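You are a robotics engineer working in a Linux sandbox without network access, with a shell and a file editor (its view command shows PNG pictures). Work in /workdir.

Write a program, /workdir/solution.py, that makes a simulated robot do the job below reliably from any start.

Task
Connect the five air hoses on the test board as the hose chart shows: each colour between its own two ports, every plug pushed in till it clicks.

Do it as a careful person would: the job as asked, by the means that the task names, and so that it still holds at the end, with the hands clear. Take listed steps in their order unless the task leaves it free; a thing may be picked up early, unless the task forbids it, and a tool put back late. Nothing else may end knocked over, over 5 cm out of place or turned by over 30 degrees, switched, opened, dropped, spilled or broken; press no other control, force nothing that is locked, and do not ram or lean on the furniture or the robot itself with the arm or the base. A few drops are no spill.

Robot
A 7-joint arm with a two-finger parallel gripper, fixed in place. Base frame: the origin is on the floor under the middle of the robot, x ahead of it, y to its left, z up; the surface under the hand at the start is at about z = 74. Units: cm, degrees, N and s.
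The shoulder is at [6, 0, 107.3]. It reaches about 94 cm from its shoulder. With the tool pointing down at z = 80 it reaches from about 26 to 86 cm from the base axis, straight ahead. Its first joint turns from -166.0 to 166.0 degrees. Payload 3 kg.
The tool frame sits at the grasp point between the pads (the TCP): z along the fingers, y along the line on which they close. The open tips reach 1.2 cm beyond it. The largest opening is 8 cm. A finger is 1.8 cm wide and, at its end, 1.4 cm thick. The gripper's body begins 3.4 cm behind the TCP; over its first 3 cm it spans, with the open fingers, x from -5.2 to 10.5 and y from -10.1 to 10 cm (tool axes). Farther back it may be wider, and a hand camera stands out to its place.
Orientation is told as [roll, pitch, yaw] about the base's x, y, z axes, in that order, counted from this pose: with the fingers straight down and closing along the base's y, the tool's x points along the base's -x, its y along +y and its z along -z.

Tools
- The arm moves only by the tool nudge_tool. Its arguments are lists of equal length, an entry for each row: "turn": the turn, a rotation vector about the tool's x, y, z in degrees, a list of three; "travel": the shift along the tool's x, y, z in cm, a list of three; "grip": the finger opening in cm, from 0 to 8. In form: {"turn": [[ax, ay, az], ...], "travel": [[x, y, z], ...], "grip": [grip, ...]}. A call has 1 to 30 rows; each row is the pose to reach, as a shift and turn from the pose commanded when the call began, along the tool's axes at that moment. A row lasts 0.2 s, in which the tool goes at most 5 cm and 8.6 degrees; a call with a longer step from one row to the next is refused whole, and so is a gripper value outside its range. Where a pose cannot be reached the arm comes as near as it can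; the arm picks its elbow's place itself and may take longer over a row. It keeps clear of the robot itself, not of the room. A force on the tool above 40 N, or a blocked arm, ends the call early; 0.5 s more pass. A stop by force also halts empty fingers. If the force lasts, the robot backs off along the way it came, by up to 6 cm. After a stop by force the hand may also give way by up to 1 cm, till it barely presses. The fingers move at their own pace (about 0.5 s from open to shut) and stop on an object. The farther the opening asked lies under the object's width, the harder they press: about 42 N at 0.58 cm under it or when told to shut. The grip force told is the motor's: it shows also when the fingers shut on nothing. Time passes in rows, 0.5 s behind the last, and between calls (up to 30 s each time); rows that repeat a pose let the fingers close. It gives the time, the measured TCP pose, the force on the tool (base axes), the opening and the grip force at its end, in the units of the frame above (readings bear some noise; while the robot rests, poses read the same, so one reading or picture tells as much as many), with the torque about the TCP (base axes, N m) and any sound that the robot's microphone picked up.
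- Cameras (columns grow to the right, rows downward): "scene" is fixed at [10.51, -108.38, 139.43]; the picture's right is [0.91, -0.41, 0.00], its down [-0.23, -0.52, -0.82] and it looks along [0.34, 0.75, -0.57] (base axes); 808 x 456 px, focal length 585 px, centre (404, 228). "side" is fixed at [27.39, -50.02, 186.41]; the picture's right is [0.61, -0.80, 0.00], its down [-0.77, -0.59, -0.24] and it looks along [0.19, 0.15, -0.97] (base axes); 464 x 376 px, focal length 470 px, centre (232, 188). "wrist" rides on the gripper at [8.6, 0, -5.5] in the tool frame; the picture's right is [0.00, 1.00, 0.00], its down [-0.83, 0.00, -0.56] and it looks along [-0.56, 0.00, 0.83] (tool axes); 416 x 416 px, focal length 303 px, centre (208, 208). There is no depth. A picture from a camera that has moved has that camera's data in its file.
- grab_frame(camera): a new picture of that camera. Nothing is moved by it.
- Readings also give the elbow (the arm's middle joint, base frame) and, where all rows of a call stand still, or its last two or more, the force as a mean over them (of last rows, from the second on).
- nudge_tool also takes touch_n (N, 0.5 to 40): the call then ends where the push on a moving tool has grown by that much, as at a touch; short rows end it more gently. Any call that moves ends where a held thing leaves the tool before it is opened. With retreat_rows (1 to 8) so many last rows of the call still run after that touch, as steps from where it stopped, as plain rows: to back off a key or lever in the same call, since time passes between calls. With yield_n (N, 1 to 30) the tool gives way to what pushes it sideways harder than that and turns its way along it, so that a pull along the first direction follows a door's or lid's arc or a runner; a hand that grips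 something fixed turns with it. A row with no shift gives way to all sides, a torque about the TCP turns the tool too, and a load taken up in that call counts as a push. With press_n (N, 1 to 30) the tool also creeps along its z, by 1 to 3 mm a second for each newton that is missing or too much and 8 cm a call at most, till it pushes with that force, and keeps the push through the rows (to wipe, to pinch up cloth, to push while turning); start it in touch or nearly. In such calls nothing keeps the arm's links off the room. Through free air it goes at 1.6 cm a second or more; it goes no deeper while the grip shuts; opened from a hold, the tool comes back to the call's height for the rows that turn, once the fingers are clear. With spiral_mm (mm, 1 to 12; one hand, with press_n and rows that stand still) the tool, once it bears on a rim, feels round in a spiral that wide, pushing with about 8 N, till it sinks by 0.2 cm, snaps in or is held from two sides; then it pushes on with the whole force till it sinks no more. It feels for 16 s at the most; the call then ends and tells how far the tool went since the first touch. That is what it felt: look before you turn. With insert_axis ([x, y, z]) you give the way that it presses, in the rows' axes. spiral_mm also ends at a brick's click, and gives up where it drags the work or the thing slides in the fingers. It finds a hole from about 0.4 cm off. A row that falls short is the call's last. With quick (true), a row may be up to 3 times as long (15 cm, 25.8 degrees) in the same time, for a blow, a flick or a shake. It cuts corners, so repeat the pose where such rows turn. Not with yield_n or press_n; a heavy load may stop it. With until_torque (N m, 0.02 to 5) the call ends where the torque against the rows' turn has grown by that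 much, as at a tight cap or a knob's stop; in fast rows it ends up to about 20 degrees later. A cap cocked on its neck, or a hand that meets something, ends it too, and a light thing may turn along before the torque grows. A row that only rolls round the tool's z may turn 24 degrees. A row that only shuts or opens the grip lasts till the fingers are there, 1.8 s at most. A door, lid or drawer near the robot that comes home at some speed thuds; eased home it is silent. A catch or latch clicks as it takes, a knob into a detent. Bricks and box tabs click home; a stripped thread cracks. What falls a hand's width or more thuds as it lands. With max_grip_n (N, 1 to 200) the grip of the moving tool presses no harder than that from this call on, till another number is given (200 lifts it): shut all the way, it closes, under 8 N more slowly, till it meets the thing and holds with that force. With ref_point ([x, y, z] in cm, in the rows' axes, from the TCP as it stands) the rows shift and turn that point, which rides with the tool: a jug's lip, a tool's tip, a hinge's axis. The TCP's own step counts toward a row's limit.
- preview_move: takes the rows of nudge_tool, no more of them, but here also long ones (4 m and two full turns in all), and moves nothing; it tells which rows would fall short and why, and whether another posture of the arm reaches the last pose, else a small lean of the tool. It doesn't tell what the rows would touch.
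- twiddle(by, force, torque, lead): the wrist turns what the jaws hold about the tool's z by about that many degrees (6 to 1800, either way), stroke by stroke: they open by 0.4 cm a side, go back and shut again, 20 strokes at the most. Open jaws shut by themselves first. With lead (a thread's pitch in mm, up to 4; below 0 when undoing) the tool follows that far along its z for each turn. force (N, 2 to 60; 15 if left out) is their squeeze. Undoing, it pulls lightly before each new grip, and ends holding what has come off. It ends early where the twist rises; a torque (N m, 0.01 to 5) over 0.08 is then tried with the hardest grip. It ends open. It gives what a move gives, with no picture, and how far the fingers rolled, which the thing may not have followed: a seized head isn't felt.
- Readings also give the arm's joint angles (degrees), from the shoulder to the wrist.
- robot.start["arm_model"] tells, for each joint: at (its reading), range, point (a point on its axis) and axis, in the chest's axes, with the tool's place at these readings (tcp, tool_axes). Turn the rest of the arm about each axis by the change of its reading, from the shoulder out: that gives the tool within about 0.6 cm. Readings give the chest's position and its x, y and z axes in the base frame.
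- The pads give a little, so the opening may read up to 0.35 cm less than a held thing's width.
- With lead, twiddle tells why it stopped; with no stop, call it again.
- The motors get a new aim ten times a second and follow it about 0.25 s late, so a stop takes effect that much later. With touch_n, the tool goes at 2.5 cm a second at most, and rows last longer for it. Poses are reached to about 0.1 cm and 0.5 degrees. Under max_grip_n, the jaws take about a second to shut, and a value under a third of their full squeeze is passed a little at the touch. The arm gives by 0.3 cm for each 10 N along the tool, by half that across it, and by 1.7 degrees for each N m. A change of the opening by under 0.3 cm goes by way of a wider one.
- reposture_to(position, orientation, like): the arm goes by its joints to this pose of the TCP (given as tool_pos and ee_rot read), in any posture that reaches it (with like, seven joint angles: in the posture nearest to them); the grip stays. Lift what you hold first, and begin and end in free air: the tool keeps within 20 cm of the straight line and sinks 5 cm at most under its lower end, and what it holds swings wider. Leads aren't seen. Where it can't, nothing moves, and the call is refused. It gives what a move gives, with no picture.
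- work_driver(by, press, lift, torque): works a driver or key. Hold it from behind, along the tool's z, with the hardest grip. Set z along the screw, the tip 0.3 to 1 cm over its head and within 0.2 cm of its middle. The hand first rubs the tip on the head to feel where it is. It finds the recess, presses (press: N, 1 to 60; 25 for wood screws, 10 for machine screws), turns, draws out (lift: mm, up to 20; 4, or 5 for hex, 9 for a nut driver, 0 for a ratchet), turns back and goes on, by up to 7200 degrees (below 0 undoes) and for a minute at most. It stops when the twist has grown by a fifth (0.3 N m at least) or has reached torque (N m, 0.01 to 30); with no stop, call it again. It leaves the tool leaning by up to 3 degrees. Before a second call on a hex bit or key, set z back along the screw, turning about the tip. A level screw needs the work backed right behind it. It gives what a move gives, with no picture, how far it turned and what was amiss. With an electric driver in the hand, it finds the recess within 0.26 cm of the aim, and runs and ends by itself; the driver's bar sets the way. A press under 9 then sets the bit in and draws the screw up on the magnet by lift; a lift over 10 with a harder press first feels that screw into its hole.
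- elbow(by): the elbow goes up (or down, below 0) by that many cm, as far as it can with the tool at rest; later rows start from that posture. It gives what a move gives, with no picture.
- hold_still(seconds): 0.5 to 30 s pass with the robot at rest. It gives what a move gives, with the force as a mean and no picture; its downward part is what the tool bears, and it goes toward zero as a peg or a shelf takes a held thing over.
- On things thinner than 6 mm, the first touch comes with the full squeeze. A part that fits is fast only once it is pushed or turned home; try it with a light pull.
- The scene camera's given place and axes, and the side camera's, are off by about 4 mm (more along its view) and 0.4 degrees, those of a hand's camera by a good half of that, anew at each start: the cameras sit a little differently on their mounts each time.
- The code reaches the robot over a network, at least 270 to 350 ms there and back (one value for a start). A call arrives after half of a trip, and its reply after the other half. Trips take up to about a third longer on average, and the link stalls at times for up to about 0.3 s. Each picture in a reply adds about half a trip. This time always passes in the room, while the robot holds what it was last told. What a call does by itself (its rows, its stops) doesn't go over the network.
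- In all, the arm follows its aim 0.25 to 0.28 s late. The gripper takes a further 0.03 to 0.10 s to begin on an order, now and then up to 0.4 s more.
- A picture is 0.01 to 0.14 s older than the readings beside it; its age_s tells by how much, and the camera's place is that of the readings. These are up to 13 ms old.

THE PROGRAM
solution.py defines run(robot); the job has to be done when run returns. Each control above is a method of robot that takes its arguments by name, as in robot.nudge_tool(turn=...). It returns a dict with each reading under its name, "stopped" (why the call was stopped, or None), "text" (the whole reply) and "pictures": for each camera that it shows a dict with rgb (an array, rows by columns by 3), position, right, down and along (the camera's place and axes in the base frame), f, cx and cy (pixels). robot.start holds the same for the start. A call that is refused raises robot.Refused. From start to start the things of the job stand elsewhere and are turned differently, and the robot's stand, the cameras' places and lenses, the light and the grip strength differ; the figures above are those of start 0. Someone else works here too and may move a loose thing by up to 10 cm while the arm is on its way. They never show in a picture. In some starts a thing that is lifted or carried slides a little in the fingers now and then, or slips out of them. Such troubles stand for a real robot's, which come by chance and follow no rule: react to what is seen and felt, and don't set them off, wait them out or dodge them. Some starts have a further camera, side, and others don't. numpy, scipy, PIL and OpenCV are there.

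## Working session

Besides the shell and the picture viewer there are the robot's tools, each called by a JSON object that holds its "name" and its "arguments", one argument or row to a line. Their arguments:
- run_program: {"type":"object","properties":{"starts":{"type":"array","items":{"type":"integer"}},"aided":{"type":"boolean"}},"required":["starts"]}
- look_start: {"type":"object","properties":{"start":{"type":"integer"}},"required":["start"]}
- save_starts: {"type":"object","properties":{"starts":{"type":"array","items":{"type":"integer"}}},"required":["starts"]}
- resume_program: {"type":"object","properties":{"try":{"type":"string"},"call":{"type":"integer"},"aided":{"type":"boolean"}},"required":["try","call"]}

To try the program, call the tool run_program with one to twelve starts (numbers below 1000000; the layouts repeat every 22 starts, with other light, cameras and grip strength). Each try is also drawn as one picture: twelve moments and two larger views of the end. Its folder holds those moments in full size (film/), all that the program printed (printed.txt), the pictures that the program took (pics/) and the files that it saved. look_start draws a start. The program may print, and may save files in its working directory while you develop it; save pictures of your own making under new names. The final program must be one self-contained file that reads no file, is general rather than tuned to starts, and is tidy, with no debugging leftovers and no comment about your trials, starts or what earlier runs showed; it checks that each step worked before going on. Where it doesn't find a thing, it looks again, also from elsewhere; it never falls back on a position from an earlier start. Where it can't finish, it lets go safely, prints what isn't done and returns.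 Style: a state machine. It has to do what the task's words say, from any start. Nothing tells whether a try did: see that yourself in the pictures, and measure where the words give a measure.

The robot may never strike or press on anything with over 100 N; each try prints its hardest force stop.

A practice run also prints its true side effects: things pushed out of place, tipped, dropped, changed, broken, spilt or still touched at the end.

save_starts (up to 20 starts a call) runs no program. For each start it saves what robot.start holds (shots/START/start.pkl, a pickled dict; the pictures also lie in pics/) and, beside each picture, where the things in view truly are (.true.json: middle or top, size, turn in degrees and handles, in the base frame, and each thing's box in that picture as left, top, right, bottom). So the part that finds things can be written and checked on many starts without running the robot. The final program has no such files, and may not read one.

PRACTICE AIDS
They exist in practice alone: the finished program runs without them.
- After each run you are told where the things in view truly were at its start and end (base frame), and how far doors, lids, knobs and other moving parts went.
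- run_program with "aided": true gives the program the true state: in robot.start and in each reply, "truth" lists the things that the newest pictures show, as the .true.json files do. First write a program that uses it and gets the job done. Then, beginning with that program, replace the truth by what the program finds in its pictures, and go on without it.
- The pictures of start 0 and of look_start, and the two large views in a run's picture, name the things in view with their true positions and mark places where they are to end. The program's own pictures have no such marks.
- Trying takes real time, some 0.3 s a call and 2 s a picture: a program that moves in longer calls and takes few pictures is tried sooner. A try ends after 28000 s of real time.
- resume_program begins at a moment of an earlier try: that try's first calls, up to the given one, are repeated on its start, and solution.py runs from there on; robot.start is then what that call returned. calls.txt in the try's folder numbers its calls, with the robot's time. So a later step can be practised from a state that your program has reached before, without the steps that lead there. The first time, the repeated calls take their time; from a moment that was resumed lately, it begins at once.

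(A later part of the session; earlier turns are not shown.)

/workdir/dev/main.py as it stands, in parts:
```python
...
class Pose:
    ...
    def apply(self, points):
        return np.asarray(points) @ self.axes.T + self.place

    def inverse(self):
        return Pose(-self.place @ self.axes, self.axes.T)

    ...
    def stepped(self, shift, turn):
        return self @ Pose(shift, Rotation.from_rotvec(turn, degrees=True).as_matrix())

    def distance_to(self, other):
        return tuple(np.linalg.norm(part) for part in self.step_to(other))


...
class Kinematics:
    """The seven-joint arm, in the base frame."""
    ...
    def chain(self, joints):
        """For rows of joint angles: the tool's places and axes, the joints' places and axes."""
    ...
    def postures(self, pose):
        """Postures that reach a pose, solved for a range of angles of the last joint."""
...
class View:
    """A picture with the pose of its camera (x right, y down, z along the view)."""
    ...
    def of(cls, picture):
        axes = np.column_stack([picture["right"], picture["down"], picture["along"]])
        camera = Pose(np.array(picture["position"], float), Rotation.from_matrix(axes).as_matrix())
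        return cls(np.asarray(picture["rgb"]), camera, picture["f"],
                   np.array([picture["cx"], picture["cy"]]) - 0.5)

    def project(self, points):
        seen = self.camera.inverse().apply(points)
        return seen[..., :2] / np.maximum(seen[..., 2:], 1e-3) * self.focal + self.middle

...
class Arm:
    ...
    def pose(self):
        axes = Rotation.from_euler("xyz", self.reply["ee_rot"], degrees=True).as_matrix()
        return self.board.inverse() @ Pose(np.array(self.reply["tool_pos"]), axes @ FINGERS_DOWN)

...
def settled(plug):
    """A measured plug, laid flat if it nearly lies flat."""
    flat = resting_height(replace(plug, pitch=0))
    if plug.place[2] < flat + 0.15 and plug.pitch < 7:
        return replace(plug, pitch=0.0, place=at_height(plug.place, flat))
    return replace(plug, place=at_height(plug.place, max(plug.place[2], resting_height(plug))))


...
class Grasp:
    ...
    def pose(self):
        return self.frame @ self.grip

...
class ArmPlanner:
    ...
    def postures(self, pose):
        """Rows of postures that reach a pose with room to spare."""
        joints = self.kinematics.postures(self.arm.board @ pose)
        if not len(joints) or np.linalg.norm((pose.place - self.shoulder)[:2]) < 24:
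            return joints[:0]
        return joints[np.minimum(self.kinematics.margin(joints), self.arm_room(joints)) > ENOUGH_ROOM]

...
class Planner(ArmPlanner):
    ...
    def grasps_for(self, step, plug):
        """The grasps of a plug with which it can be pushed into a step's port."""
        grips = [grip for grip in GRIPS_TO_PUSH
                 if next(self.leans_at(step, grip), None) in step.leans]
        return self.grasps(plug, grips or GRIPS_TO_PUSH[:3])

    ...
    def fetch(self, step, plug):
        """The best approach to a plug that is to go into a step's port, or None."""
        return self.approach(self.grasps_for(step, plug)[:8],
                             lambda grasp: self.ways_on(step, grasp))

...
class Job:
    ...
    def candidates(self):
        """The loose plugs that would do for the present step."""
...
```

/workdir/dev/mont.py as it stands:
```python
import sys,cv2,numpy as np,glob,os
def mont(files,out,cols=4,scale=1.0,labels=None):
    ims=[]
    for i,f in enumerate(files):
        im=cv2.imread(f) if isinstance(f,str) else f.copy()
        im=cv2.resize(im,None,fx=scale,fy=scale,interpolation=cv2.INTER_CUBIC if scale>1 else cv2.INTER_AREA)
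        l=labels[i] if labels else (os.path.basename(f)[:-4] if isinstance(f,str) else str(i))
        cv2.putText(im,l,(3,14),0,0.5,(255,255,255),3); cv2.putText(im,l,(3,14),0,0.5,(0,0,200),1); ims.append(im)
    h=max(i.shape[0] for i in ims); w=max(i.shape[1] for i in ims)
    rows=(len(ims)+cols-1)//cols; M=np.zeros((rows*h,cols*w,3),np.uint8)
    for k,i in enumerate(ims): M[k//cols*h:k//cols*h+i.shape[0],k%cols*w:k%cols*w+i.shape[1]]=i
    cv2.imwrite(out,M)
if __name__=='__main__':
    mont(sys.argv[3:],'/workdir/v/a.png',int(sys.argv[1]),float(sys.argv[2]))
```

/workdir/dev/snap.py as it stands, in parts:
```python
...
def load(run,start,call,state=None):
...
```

```bash
cd /workdir/dev; cat > t17.py <<'E'
import snap,dbg
from main import *
np.set_printoptions(suppress=True,precision=1,linewidth=190)
for st,n in ((0,35),(0,180),(0,313),(4,65),(4,120),(9,309)):
    J=snap.load(17,st,n); P=J.planner; print('--',st,J.at,J.step.port)
    for p in J.candidates():
        G=P.grasps_for(J.step,p); print(p,round(p.yaw),round(p.pitch,1),p.place[2].round(2),len(G),[ (round(g.cost),len(P.postures(g.pose))) for g in G[:4]],'flat:',len(P.grasps_for(J.step,settled(p))), bool(P.fetch(J.step,settled(p))))
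print('REFUSED')
for st in (0,1,9):
    L=dbg.load(17,st); K=Kinematics(L[0][2]); seen=0
    for n,(name,kw,o) in enumerate(L):
        if 'refused' in o:
            if n>seen+12:
                q0=np.array(last['joint angles']); q1=np.array(kw['like']); t=K.chain(np.linspace(q0,q1,5))[0]-K.shoulder; print(st,n,q0.round(),q1.round(),t.round().tolist()); seen=n
        if 'joint angles' in o: last=o
for st,n in ((0,47),(0,212),(0,248),(9,564)):
    L=dbg.load(17,st); J=snap.load(17,st,n); B=J.arm.board.inverse()
    for k in (n-2,n-1,n):
        o=L[k][2]
        if 'tool_pos' in o: print(st,k,L[k][0],B.apply(o['tool_pos']),np.array(o['joint angles']).round(),o['gripper_width'],np.array(o['ft_force']),o['moment'],[l[:150] for l in o['text'].split('\n') if 'reach' in l or 'short' in l])
E
python t17.py
```

```text
-- 0 (35, 'inspect') PUSHER IN
yellow plug at [13.   7.   0.6] -89 -1.5 0.65 0 [] flat: 0 False
yellow plug at [12.6 41.5  0.6] 93 -1.3 0.59 0 [] flat: 4 True
-- 0 (180, 'inspect') LIFT P
blue plug at [19.9  4.7  0.6] -84 -0.3 0.59 0 [] flat: 0 False
blue plug at [19.3 39.4  0.5] 91 -1.4 0.54 0 [] flat: 4 True
-- 0 (313, 'inspect') PUSH P
blue plug at [14.5 -4.6  0.6] 92 -1.4 0.62 0 [] flat: 0 False
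blue plug at [ 15.9 -39.1   0.6] -89 -0.3 0.57 0 [] flat: 4 True
-- 4 (65, 'inspect') LIFT UP
green plug at [25.2 42.9  0.6] 85 0.2 0.62 0 [] flat: 2 True
green plug at [22.5  8.5  0.7] -96 1.7 0.66 0 [] flat: 0 False
-- 4 (120, 'inspect') LIFT P
blue plug at [18.5  5.5  0.6] -89 0.2 0.6 0 [] flat: 0 False
blue plug at [18.5 40.1  0.6] 92 -0.1 0.56 0 [] flat: 4 True
-- 9 (309, 'inspect') AIR 1
blue plug at [17.8 29.3  0.7] 22 -2.8 0.7 4 [(3, 0), (5, 0), (7, 32), (8, 32)] flat: 4 True
REFUSED
0 123 [ 104.   -2. -104.  102.   -7.   78.   96.] [ -1.  41. -91.  92.  34.  78.  17.] [[56.0, -3.0, 11.0], [53.0, -19.0, 14.0], [47.0, -34.0, 16.0], [37.0, -48.0, 15.0], [21.0, -60.0, 11.0]]
1 380 [  49.  -17.   29.  108.   14.   57. -113.] [  -7.  -61.   80.  136.   52.   30. -166.] [[6.0, 57.0, 25.0], [4.0, 56.0, 25.0], [4.0, 56.0, 21.0], [8.0, 56.0, 13.0], [17.0, 53.0, 3.0]]
1 393 [  25.  -15.   59.  106.    3.   63. -108.] [  -8.  -62.   80.  135.   53.   31. -167.] [[3.0, 58.0, 18.0], [2.0, 58.0, 16.0], [4.0, 58.0, 12.0], [9.0, 57.0, 7.0], [17.0, 53.0, 3.0]]
1 501 [ 19. -17.  44. 104.  -6.  63. -87.] [ -25.  -56.   83.  121.   26.   49. -128.] [[24.0, 52.0, 25.0], [21.0, 52.0, 24.0], [19.0, 53.0, 20.0], [21.0, 54.0, 12.0], [26.0, 52.0, 3.0]]
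9 265 [ 13. -11.  67. 103.  23.  78.  26.] [-30. -57.  89. 127. 101.  62.  96.] [[-0.0, 56.0, 15.0], [-1.0, 57.0, 12.0], [2.0, 59.0, 7.0], [9.0, 60.0, -0.0], [19.0, 58.0, -7.0]]
9 278 [ 11.  -8.  74. 101.  19.  83.  26.] [-31. -56.  89. 127. 100.  62.  96.] [[-3.0, 55.0, 13.0], [-3.0, 57.0, 10.0], [-0.0, 59.0, 5.0], [8.0, 60.0, -1.0], [19.0, 58.0, -7.0]]
0 45 nudge_tool [13.1 26.7 44. ] [-26. -24.  21. 126.   4.  76.  80.] 1.38 [ 0.4 -0.3 -0.9] [-0.01, -0.02, -0.03] []
0 46 nudge_tool [18.  15.6 44. ] [-31.  -3.   4. 107.  27.  90.  60.] 1.38 [-0.5 -0.3 -0.8] [0.0, -0.02, -0.03] []
0 47 nudge_tool [18.  39.4  2.8] [-15.  30.  22. 133.  50.  25.  47.] 1.38 [-1.  -0.6  1. ] [-0.01, 0.0, 0.01] []
0 210 nudge_tool [12.4 39.6  4.4] [  0.  29.  -3. 133.  66.  62.  20.] 3.25 [0.2 0.  0. ] [0.03, 0.02, -0.04] []
0 211 nudge_tool [12.3 39.7  2.2] [  0.  32.  -3. 132.  67.  60.  18.] 3.25 [-0.3  0.6 -0.1] [0.01, 0.03, 0.03] []
0 212 nudge_tool [12.4 39.4  2.7] [  0.  31.  -3. 132.  67.  61.  18.] 0.0 [-0.3 -0.4  0.7] [-0.02, -0.02, -0.03] []
0 246 nudge_tool [-4.6  2.4 35.4] [   2.  -16.  -57.  126.   14.   97. -140.] 5.0 [ 0.  -0.5 -0.5] [0.02, -0.01, -0.04] []
0 248 nudge_tool [11.8 32.3 36.8] [  1. -13.  14. 127. -26.  85. -51.] 5.0 [ 0.2 -0.1 -0.4] [0.0, 0.01, 0.04] []
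9 562 nudge_tool [ 14.2 -11.2  35.7] [  -3.   17.   46.   97.  -24.   87. -112.] 7.96 [1.1 0.1 0.1] [0.0, -0.02, -0.02] []
9 564 nudge_tool [13.  21.6 33.3] [ 44.  34.  48.  86. -57. 112. -89.] 7.96 [ 0.3 -0.7 -0.3] [0.05, 0.06, -0.01] []
```

```bash
cd /workdir/dev; cat > t18.py <<'E'
import snap,dbg
from main import *
from mont import mont
np.set_printoptions(suppress=True,precision=1,linewidth=190)
L=dbg.load(17,0); J=snap.load(17,0,47); B=J.arm.board.inverse(); ims=[]
for k in (47,212,248):
    n,kw,o=L[k]; print(k,len(kw['turn']),kw['travel'][-1],kw['turn'][-1],o['time']-[L[j][2]['time'] for j in range(k) if 'time' in L[j][2] and L[j][0]!='grab_frame'][-1],[l for l in o['text'].split('\n') if l.split(':')[0] not in dbg.rec.STD],o['ee_rot'],o['tool_pos'])
n,kw,o=L[47]; J.arm.reply=L[46][2]; a=J.arm.pose
print([a.stepped(np.array(t),np.array(r)).place.round(1).tolist() for t,r in list(zip(kw['travel'],kw['turn']))[-8:]])
J.arm.reply=L[246][2]; a=J.arm.pose; kw=L[248][1]; g=a.stepped(np.array(kw['travel'][-1]),np.array(kw['turn'][-1])); J.arm.reply=L[248][2]; print(J.arm.pose.distance_to(g))
for k in (48,213):
    v=View.of(L[k][2]['pictures']['scene']); c=v.project(J.arm.board.apply([15,36,5])).astype(int); ims.append(cv2.resize(v.rgb[max(c[1]-70,0):c[1]+70,c[0]-90:c[0]+90,::-1],None,fx=2.5,fy=2.5,interpolation=cv2.INTER_CUBIC))
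for k in (207,209): ims.append(L[k][2]['pictures']['wrist']['rgb'][...,::-1])
mont(ims,'../v/a.png',4,0.75)
for st in (0,1,4,9):
    L=dbg.load(17,st); K=Kinematics(L[0][2]); ok=[];no=[]
    for name,kw,o in L:
        if name=='reposture_to': (no if 'refused' in o else ok).append((K.chain(np.array([kw['like']]))[2][0,3]).round())
    print(st,'ok',sorted(map(list,np.array(ok).astype(int).tolist()))[:3],'refused',np.unique(no,axis=0).tolist()[:6] if no else '')
E
python t18.py
```

```text
47 28 [-0.11539030917347375, -1.2203027766617842e-15, 48.19986187818956] [4.0699841064534063e-16, -1.1230821373687005e-14, 3.230507617123736e-17] 6.099999999999994 ['stopped in row 27: the force on the tool passed its limit at 40 N (the readings are from after the stop); the commanded pose is now the measured one'] [-0.1, 29.7, -90.2] [54.62, 9.93, 76.81]
212 3 [0.0, 0.0, 0.0] [0.0, 0.0, 0.0] 1.3000000000000114 ['stopped in row 1: the force on the tool passed its limit at 40 N (the readings are from after the stop); the commanded pose is now the measured one'] [0.1, 53.9, -78.9] [48.98, 9.94, 76.74]
248 12 [-23.272916723471116, -15.465213199144644, 19.47585138815718] [1.9759585970259965, 76.7237295785937, 16.583270934651374] 3.6999999999999886 [] [-0.1, 34.3, 72.6] [48.36, 2.86, 110.8]
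[[18.2, 37.4, 10.3], [18.2, 39.1, 9.0], [18.2, 40.4, 7.5], [18.2, 40.1, 5.4], [18.2, 39.7, 3.2], [18.2, 39.5, 2.2], [18.2, 39.5, 2.2], [18.2, 39.5, 2.2]]
(np.float64(0.04824805778573426), np.float64(0.3196605684998864))
0 ok [[5, 0, 140], [6, -1, 140], [6, 16, 136]] refused [[21.0, -9.0, 135.0], [22.0, -9.0, 134.0], [23.0, -9.0, 134.0], [24.0, -9.0, 133.0], [25.0, -8.0, 132.0], [27.0, -9.0, 131.0]]
1 ok [[-8, 26, 121], [-2, 16, 135], [-2, 23, 130]] refused [[-20.0, 11.0, 124.0], [-20.0, 12.0, 124.0], [-14.0, 18.0, 126.0]]
4 ok [[-2, 20, 132], [7, 7, 139], [9, 20, 133]] refused 
9 ok [[-9, 19, 129], [-4, 23, 128], [-2, 16, 135]] refused [[-13.0, 20.0, 125.0], [-12.0, 21.0, 125.0]]
```

View /workdir/v/a.png

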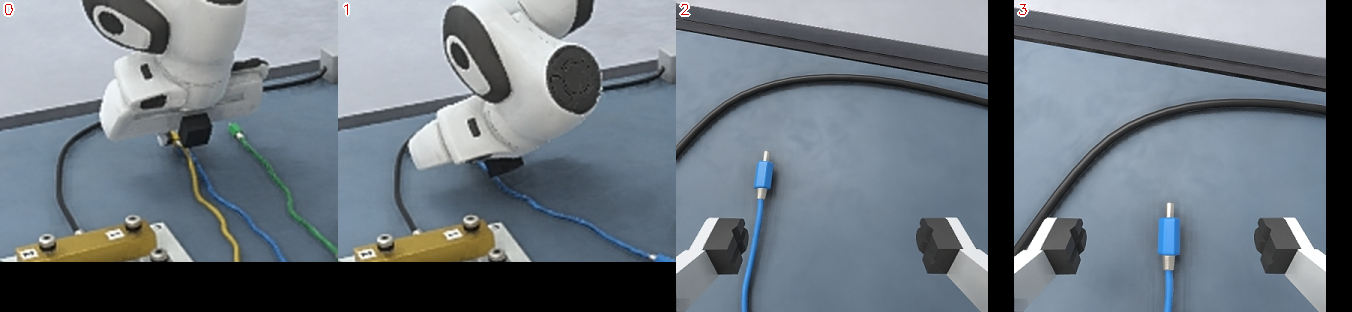

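```bash
cd /workdir && wc -l dev/p*.py && cat dev/p1_geometry.py dev/p2_arm.py
```

```text
  276 dev/p1_geometry.py
  146 dev/p2_arm.py
  121 dev/p3_board.py
  245 dev/p4_plugs.py
  222 dev/p5_room.py
  422 dev/p6_plan.py
  443 dev/p7_job.py
 1875 total
"""Connects the five air hoses of the test board as the hose chart shows.

Lengths are in cm and angles in degrees.  Once the board is found, everything
is told in the board's frame: its origin is on the table under the middle of
the plate, x points away from the robot and y toward the AIR manifold.
"""
from collections import Counter
from dataclasses import dataclass, replace

import cv2
import numpy as np
from scipy import ndimage
from scipy.optimize import least_squares
from scipy.spatial.transform import Rotation

# ------------------------------------------------------------------ the job


@dataclass(frozen=True)
class Step:
    """One plug to be pushed in.

    The hand leans toward one of the given bearings at the port.  If the hose's other plug
    is still loose, it is laid down toward one of the trails, where it can be picked up.
    """
    colour: str
    port: str
    partner: str  # the port for the hose's other plug
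    leans: tuple
    trails: tuple = ()


# The hose chart, in an order that leaves the hand room at every port.
STEPS = [
    Step("yellow", "PUSHER IN", "PUSH B", (65, 55, 75, 40, 25), (-97, -105, -88, -80)),
    Step("green", "LIFT UP", "LIFT A", (70, 60, 80, 45, 30), (-103, -95, -110, -88)),
    Step("blue", "LIFT P", "AIR 2", (-95, -105, -85, -70), (25, 32, 18, 40, 10)),
    Step("blue", "AIR 2", "LIFT P", (20, 0, 45, 70, 90, -20)),
    Step("green", "LIFT A", "LIFT UP", (0, -10, 10, -25, -40)),
    Step("blue", "PUSH P", "AIR 1", (-55, -45, -65, -35), (50, 42, 58, 35, 65)),
    Step("blue", "AIR 1", "PUSH P", (20, 0, 45, 70, 90, -20)),
    Step("red", "PUSHER OUT", "PUSH A", (50, 40, 60, 25), (-65, -72, -58, -50)),
    Step("red", "PUSH A", "PUSHER OUT", (0, -10, 10, -25, -40)),
    Step("yellow", "PUSH B", "PUSHER IN", (0, -10, 10, -25)),
]
HOSE_COLOURS = ("blue", "green", "yellow", "red")
TABLE_Z = 74.0
PLATE = (10.0, 23.0, 0.6)  # half width, half length, height
PORTS = {  # middle of each port's top
    "AIR 1": (5.0, 18.5, 4.83), "AIR 2": (-4.5, 18.5, 4.83),
    "PUSH P": (5.0, 10.5, 5.23), "PUSH A": (5.0, 6.0, 5.23), "PUSH B": (5.0, 1.5, 5.23),
    "LIFT P": (-4.5, 10.5, 5.23), "LIFT A": (-4.5, 6.0, 5.23),
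    "PUSHER OUT": (5.0, -8.3, 5.63), "PUSHER IN": (5.0, -15.7, 5.63),
    "LIFT UP": (-4.5, -9.3, 5.63),
}
PORTS = {name: np.array(top) for name, top in PORTS.items()}
BLOCKS = [  # x from, x to, y from, y to, height
    (-7.5, 7.5, 17.0, 20.0, 3.3), (-0.7, 0.7, 20.0, 22.0, 2.6),
    (-5.8, -3.2, 1.4, 12.2, 3.8), (3.7, 6.3, -3.1, 12.2, 3.8),
    (-6.1, -2.9, -14.3, -7.7, 4.1), (-5.4, -3.6, -19.0, -14.3, 3.3),
    (3.4, 6.6, -17.3, -6.7, 4.1), (4.1, 5.9, -22.0, -17.3, 3.3),
]
BUTTONS = [(-4.5, 2.7, 4.1), (5.0, -1.8, 4.1)]
CHART_HEIGHT, CHART_SLOPE = 27.0, 2.3
LOOP_HEIGHT = 21.0  # of a connected hose
STUB_HEIGHT = 15.0  # up to here a hose stands stiffly over its port
PORT_RADIUS = 0.8

# A plug, along its axis from the middle of its coloured body.
BODY_HALF, BODY_RADIUS, TIP, FERRULE = 1.2, 0.72, 2.3, 2.1
HOSE_LENGTH, HOSE_RADIUS = 30.6, 0.25
LYING_HEIGHT = 0.65  # of a plug's middle over what it lies on
SEATED_HEIGHT = 1.27  # of a latched plug's middle over its port

UP = np.array([0.0, 0.0, 1.0])

# ----------------------------------------------------------------- geometry


def unit(vector):
    vector = np.asarray(vector, float)
    return vector / np.linalg.norm(vector)


def wrap(angle):
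    return (angle + 180.0) % 360.0 - 180.0


def spin(axis, angle):
    """Rotation matrices about x, y or z (0, 1, 2) for one or many angles."""
    angle = np.radians(angle)
    cos, sin = np.cos(angle), np.sin(angle)
    i, j = (axis + 1) % 3, (axis + 2) % 3
    matrix = np.zeros(np.shape(angle) + (3, 3))
    matrix[..., axis, axis] = 1.0
    matrix[..., i, i] = matrix[..., j, j] = cos
    matrix[..., j, i], matrix[..., i, j] = sin, -sin
    return matrix


def heading(yaw):
    return spin(2, yaw)[:, 0]


def at_height(place, height):
    return np.array([place[0], place[1], height], float)


def bearing(vector):
    return float(np.degrees(np.arctan2(vector[1], vector[0])))


@dataclass
class Pose:
    place: np.ndarray
    axes: np.ndarray  # as columns

    def __matmul__(self, other):
        return Pose(self.apply(other.place), self.axes @ other.axes)

    def apply(self, points):
        return np.asarray(points) @ self.axes.T + self.place

    def inverse(self):
        return Pose(-self.place @ self.axes, self.axes.T)

    def shifted(self, shift):
        return Pose(self.place + shift, self.axes)

    def step_to(self, other):
        """The shift and the rotation vector to another pose, in this pose's axes."""
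        turn = Rotation.from_matrix(self.axes.T @ other.axes).as_rotvec(degrees=True)
        return (other.place - self.place) @ self.axes, turn

    def stepped(self, shift, turn):
        return self @ Pose(shift, Rotation.from_rotvec(turn, degrees=True).as_matrix())

    def distance_to(self, other):
        return tuple(np.linalg.norm(part) for part in self.step_to(other))


def line(*poses):
    """Closely spaced poses along straight legs through the given ones."""
    path = [poses[0]]
    for start, end in zip(poses, poses[1:]):
        shift, turn = start.step_to(end)
        count = int(max(np.linalg.norm(shift) / 1.5, np.linalg.norm(turn) / 4)) + 1
        path += [start.stepped(shift * k / count, turn * k / count) for k in range(1, count + 1)]
    return path


def plug_pose(place, yaw, pitch, roll=0.0):
    """A plug's frame: x toward its tip, which dips by pitch; z toward the hand."""
    return Pose(np.array(place, float), spin(2, yaw) @ spin(1, pitch) @ spin(0, roll))


def plug_key(frame):
    """The x, y, z, yaw, pitch and roll of a plug's frame; an upright plug has no roll."""
    tip, side, back = frame.axes.T
    pitch = np.degrees(np.arcsin(np.clip(-tip[2], -1, 1)))
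    if pitch > 85:
        return [*frame.place, bearing(back), pitch, 0.0]
    return [*frame.place, bearing(tip), pitch, np.degrees(np.arctan2(side[2], back[2]))]


def grip_pose(slant, depth=0.96, along=-0.45, skew=0.0):
    """The tool in a plug's frame, with the fingers at slant to the plug's axis."""
    return Pose(np.array([along, 0.0, depth]), spin(1, 90.0 + slant) @ spin(2, 180.0 + skew))


CAMERA_IN_TOOL = Pose(np.array([8.6, 0.0, -5.5]), spin(1, -34.0) @ spin(2, 90.0))


def looking_pose(eye, target, yaw):
    """The tool's pose that puts its camera at eye, facing target, picture's top toward yaw."""
    along = unit(np.subtract(target, eye))
    right = unit(np.cross(along, heading(yaw)))
    camera = Pose(np.array(eye, float), np.column_stack([right, np.cross(along, right), along]))
    return camera @ CAMERA_IN_TOOL.inverse()


def looking_down(x, y, z, yaw):
    return looking_pose((x, y, z), (x, y, 0.0), yaw)


# --------------------------------------------------------------- kinematics


class Kinematics:
    """The seven-joint arm, in the base frame."""

    AXES = (2, 1, 2, 1, 2, 1, 2)
    LINKS = np.array([[0, 0, 0], [0, 0, 0], [0, 0, 31.6], [8.25, 0, 0],
                      [-8.25, 0, 38.4], [0, 0, 0], [-8.8, 0, 0]])
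    HAND_LENGTH = 20.7

    def __init__(self, start):
        model = start["arm_model"]
        self.limits = np.array(model["range"], float)
        self.limits[3] = 33.0, 168.0  # from nearly stretched to nearly meeting the base
        self.limits[5, 1] = 140.0  # farther, the hand meets the forearm
        self.shoulder = np.add(start["chest position"], model["point"][1])

    def margin(self, joints):
        return np.minimum(joints - self.limits[:, 0], self.limits[:, 1] - joints).min(-1)

    def chain(self, joints):
        """For rows of joint angles: the tool's places and axes, the joints' places and axes."""
        place, axes = np.tile(self.shoulder, (len(joints), 1)), np.eye(3)
        points, directions = [], []
        for axis, link, angle in zip(self.AXES, self.LINKS, joints.T):
            place = place + axes @ link
            axes = axes @ spin(axis, angle)
            points.append(place)
            directions.append(axes[..., axis])
        tool = place + axes[..., 2] * self.HAND_LENGTH
        return tool, axes, np.stack(points, 1), np.stack(directions, 1)

    def bulges(self, joints):
        """The middles of balls that cover the arm from the elbow to the wrist."""
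        _, _, points, directions = self.chain(joints)
        elbow, wrist, roll = points[:, 3], points[:, 4], points[:, 6]
        hinge, forearm, side, hand = np.moveaxis(directions[:, 3:], 1, 0)
        return np.stack([elbow + 5 * hinge, elbow - 5 * hinge, wrist - 22 * forearm,
                         wrist - 11 * forearm + 4 * side, wrist + side, wrist + 7.5 * side,
                         roll - 3 * hand, roll + 2 * hand], 1)

    def postures(self, pose):
        """Postures that reach a pose, solved for a range of angles of the last joint."""
        upper, fore = self.LINKS[2] + self.LINKS[3], self.LINKS[4]
        q7 = np.arange(self.limits[6, 0] + 2, self.limits[6, 1], 5.0)
        axes6 = pose.axes @ spin(2, -q7)
        reach = pose.place - axes6 @ (self.LINKS[6] + UP * self.HAND_LENGTH) - self.shoulder
        with np.errstate(invalid="ignore"):
            bend = np.arccos(((reach ** 2).sum(1) - upper @ upper - fore @ fore)
                             / (2 * np.linalg.norm(upper) * np.linalg.norm(fore)))
            q4 = np.degrees(bend + np.arctan2(upper[0], upper[2]) - np.arctan2(fore[0], fore[2]))
            in4 = spin(1, -q4) @ upper + fore
            in6 = np.einsum("nij,ni->nj", axes6, reach)
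            roll = np.degrees(np.arcsin(-in6[:, 1] / in4[:, 0]))
        found = []
        for q5 in (roll, 180.0 - roll):
            q6 = np.degrees(np.arctan2(in4[:, 0] * np.cos(np.radians(q5)), in4[:, 2])
                            - np.arctan2(in6[:, 0], in6[:, 2]))
            axes3 = axes6 @ spin(1, -q6) @ spin(2, -q5) @ spin(1, -q4)
            for sign in (1, -1):
                q1 = np.degrees(np.arctan2(sign * axes3[:, 1, 2], sign * axes3[:, 0, 2]))
                q2 = np.degrees(sign * np.arccos(np.clip(axes3[:, 2, 2], -1, 1)))
                q3 = np.degrees(np.arctan2(sign * axes3[:, 2, 1], -sign * axes3[:, 2, 0]))
                found.append(np.column_stack([q1, q2, q3, q4, wrap(q5), wrap(q6), q7]))
        found = np.vstack(found)
        found = found[np.isfinite(found).all(1)]
        return found[self.margin(found) > 1]

    def track(self, joints, path):
        """The postures that the arm's controller goes through along a path, for rows of
        starting postures, and for each the least room that its joints have on the way."""
        history, room = [], self.margin(joints)
        for pose in path:
            before = joints
            for _ in range(2):
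                place, axes, points, directions = self.chain(joints)
                turn = Rotation.from_matrix(pose.axes @ axes.swapaxes(1, 2)).as_rotvec()
                error = np.hstack([(pose.place - place) / 50, turn])
                rates = np.concatenate([np.cross(directions, place[:, None] - points) / 50,
                                        directions], 2)
                weights = np.linalg.solve(rates.swapaxes(1, 2) @ rates + 1e-4 * np.eye(6),
                                          error[..., None])
                joints = joints + np.degrees(rates @ weights)[..., 0]
            haste = abs(joints - before).max(1)
            room = np.minimum.reduce([room, self.margin(joints), 2 * (25 - haste),
                                      30 - 1000 * abs(error).max(1)])
            history.append(joints)
        return np.array(history), room


# ---------------------------------------------------------------- the robot

FINGERS_DOWN = np.diag([-1.0, 1.0, -1.0])


class Setback(Exception):
    """A step did not work out; the state machine decides how to go on."""


@dataclass
class View:
    """A picture with the pose of its camera (x right, y down, z along the view)."""
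    rgb: np.ndarray
    camera: Pose
    focal: float
    middle: np.ndarray

    @classmethod
    def of(cls, picture):
        axes = np.column_stack([picture["right"], picture["down"], picture["along"]])
        camera = Pose(np.array(picture["position"], float), Rotation.from_matrix(axes).as_matrix())
        return cls(np.asarray(picture["rgb"]), camera, picture["f"],
                   np.array([picture["cx"], picture["cy"]]) - 0.5)

    def project(self, points):
        seen = self.camera.inverse().apply(points)
        return seen[..., :2] / np.maximum(seen[..., 2:], 1e-3) * self.focal + self.middle

    def sample(self, image, points, outside=0):
        """What an image of this view holds at a two-dimensional array of points."""
        pixels = np.clip(self.project(points), -9, 9999).astype(np.float32)
        return cv2.remap(image, pixels[..., 0], pixels[..., 1], cv2.INTER_LINEAR,
                         borderValue=[outside] * 3)

    def ray(self, pixel):
        return self.camera.axes @ np.append((pixel - self.middle) / self.focal, 1.0)

    def on_level(self, pixel, height):
        ray = self.ray(pixel)
        return self.camera.place + ray * (height - self.camera.place[2]) / ray[2]


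class Arm:
    """Moves the tool through poses of the board's frame and keeps the last readings."""

    def __init__(self, robot):
        self.robot = robot
        self.reply = robot.start
        self.kinematics = Kinematics(robot.start)
        self.board = Pose(np.zeros(3), np.eye(3))  # in the base frame
        self.mount = Pose(np.zeros(3), np.eye(3))  # the hand camera, seen from its given pose
        self.opening = float(np.clip(self.reply["gripper_width"], 0, 8))
        self.aim = self.pose
        self.pops = 0

    def set_board(self, board):
        self.aim = board.inverse() @ self.board @ self.aim
        self.board = board

    @property
    def pose(self):
        axes = Rotation.from_euler("xyz", self.reply["ee_rot"], degrees=True).as_matrix()
        return self.board.inverse() @ Pose(np.array(self.reply["tool_pos"]), axes @ FINGERS_DOWN)

    @property
    def joints(self):
        return np.array(self.reply["joint angles"])

    @property
    def width(self):
        return self.reply["gripper_width"]

    @property
    def force(self):
        return np.array(self.reply.get("mean force", self.reply["ft_force"])) @ self.board.axes

    def heard(self, sound):
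        return any(row.startswith("heard") and sound in row
                   for row in self.reply["text"].splitlines())

    def look(self, camera="wrist"):
        view = View.of(self.robot.grab_frame(camera=camera)["pictures"][camera])
        pose = self.board.inverse() @ view.camera
        return replace(view, camera=pose @ self.mount if camera == "wrist" else pose)

    def rows(self, poses, opening=None, **options):
        """One call of nudge_tool; tells whether it ran to its end."""
        if opening is not None:
            self.opening = opening
        steps = [self.aim.step_to(pose) for pose in poses]
        self.reply = self.robot.nudge_tool(
            turn=[turn.tolist() for _, turn in steps], travel=[shift.tolist() for shift, _ in steps],
            grip=[self.opening] * len(poses), **options)
        self.pops += self.heard("pop")
        off, askew = self.pose.distance_to(poses[-1])
        done = not self.reply["stopped"] and off < 1.0 and askew < 2.5
        self.aim = poses[-1] if done and "press_n" not in options else self.pose
        return done

    def follow(self, path, speed=4.2, opening=None, rest=0, **options):
        """Goes along closely spaced poses at speed (cm a row), easing in and out."""
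        path = line(self.aim, path[0]) + path[1:]
        rate = min(7.5, 2.5 * speed)
        legs = [max(far / speed, turn / rate, 1e-6) for far, turn in
                (a.distance_to(b) for a, b in zip(path, path[1:]))]
        marks = np.concatenate([[0], np.cumsum(legs)])
        paces = np.ones(int(marks[-1]) + 2)
        paces[[0, -1]] = 0.5
        poses = []
        for at in np.interp(np.cumsum(paces) / paces.sum() * marks[-1], marks, range(len(path))):
            k = min(int(at), len(path) - 2)
            shift, turn = path[k].step_to(path[k + 1])
            poses.append(path[k].stepped(shift * (at - k), turn * (at - k)))
        poses += [path[-1]] * rest
        for first in range(0, len(poses), 30):
            batch = poses[first:first + 30]
            off, askew = self.aim.distance_to(batch[0])
            if off > 4.9 or askew > 8.5 or not self.rows(batch, opening, **options):
                return False
        if rest >= 2 and np.linalg.norm(self.force) < 2.5:
            self.aim = self.pose
        return True

    def go(self, path, speed=4.2, **options):
        """As follow, for a way that has to be free."""
        if not self.follow(path if isinstance(path, list) else [path], speed, **options):
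            raise Setback("the arm stopped short: %s" % (self.reply["stopped"] or "out of reach"))

    def set_opening(self, opening):
        self.rows([self.aim] * 3, opening)

    def reposture(self, pose, joints):
        target = self.board @ pose
        angles = Rotation.from_matrix(target.axes @ FINGERS_DOWN).as_euler("xyz", degrees=True)
        try:
            self.reply = self.robot.reposture_to(
                position=target.place.tolist(), orientation=angles.tolist(), like=joints.tolist())
        except self.robot.Refused:
            return False
        self.pops += self.heard("pop")
        self.aim = self.pose
        if self.reply["stopped"]:
            raise Setback("the arm stopped short: %s" % self.reply["stopped"])
        return True
```

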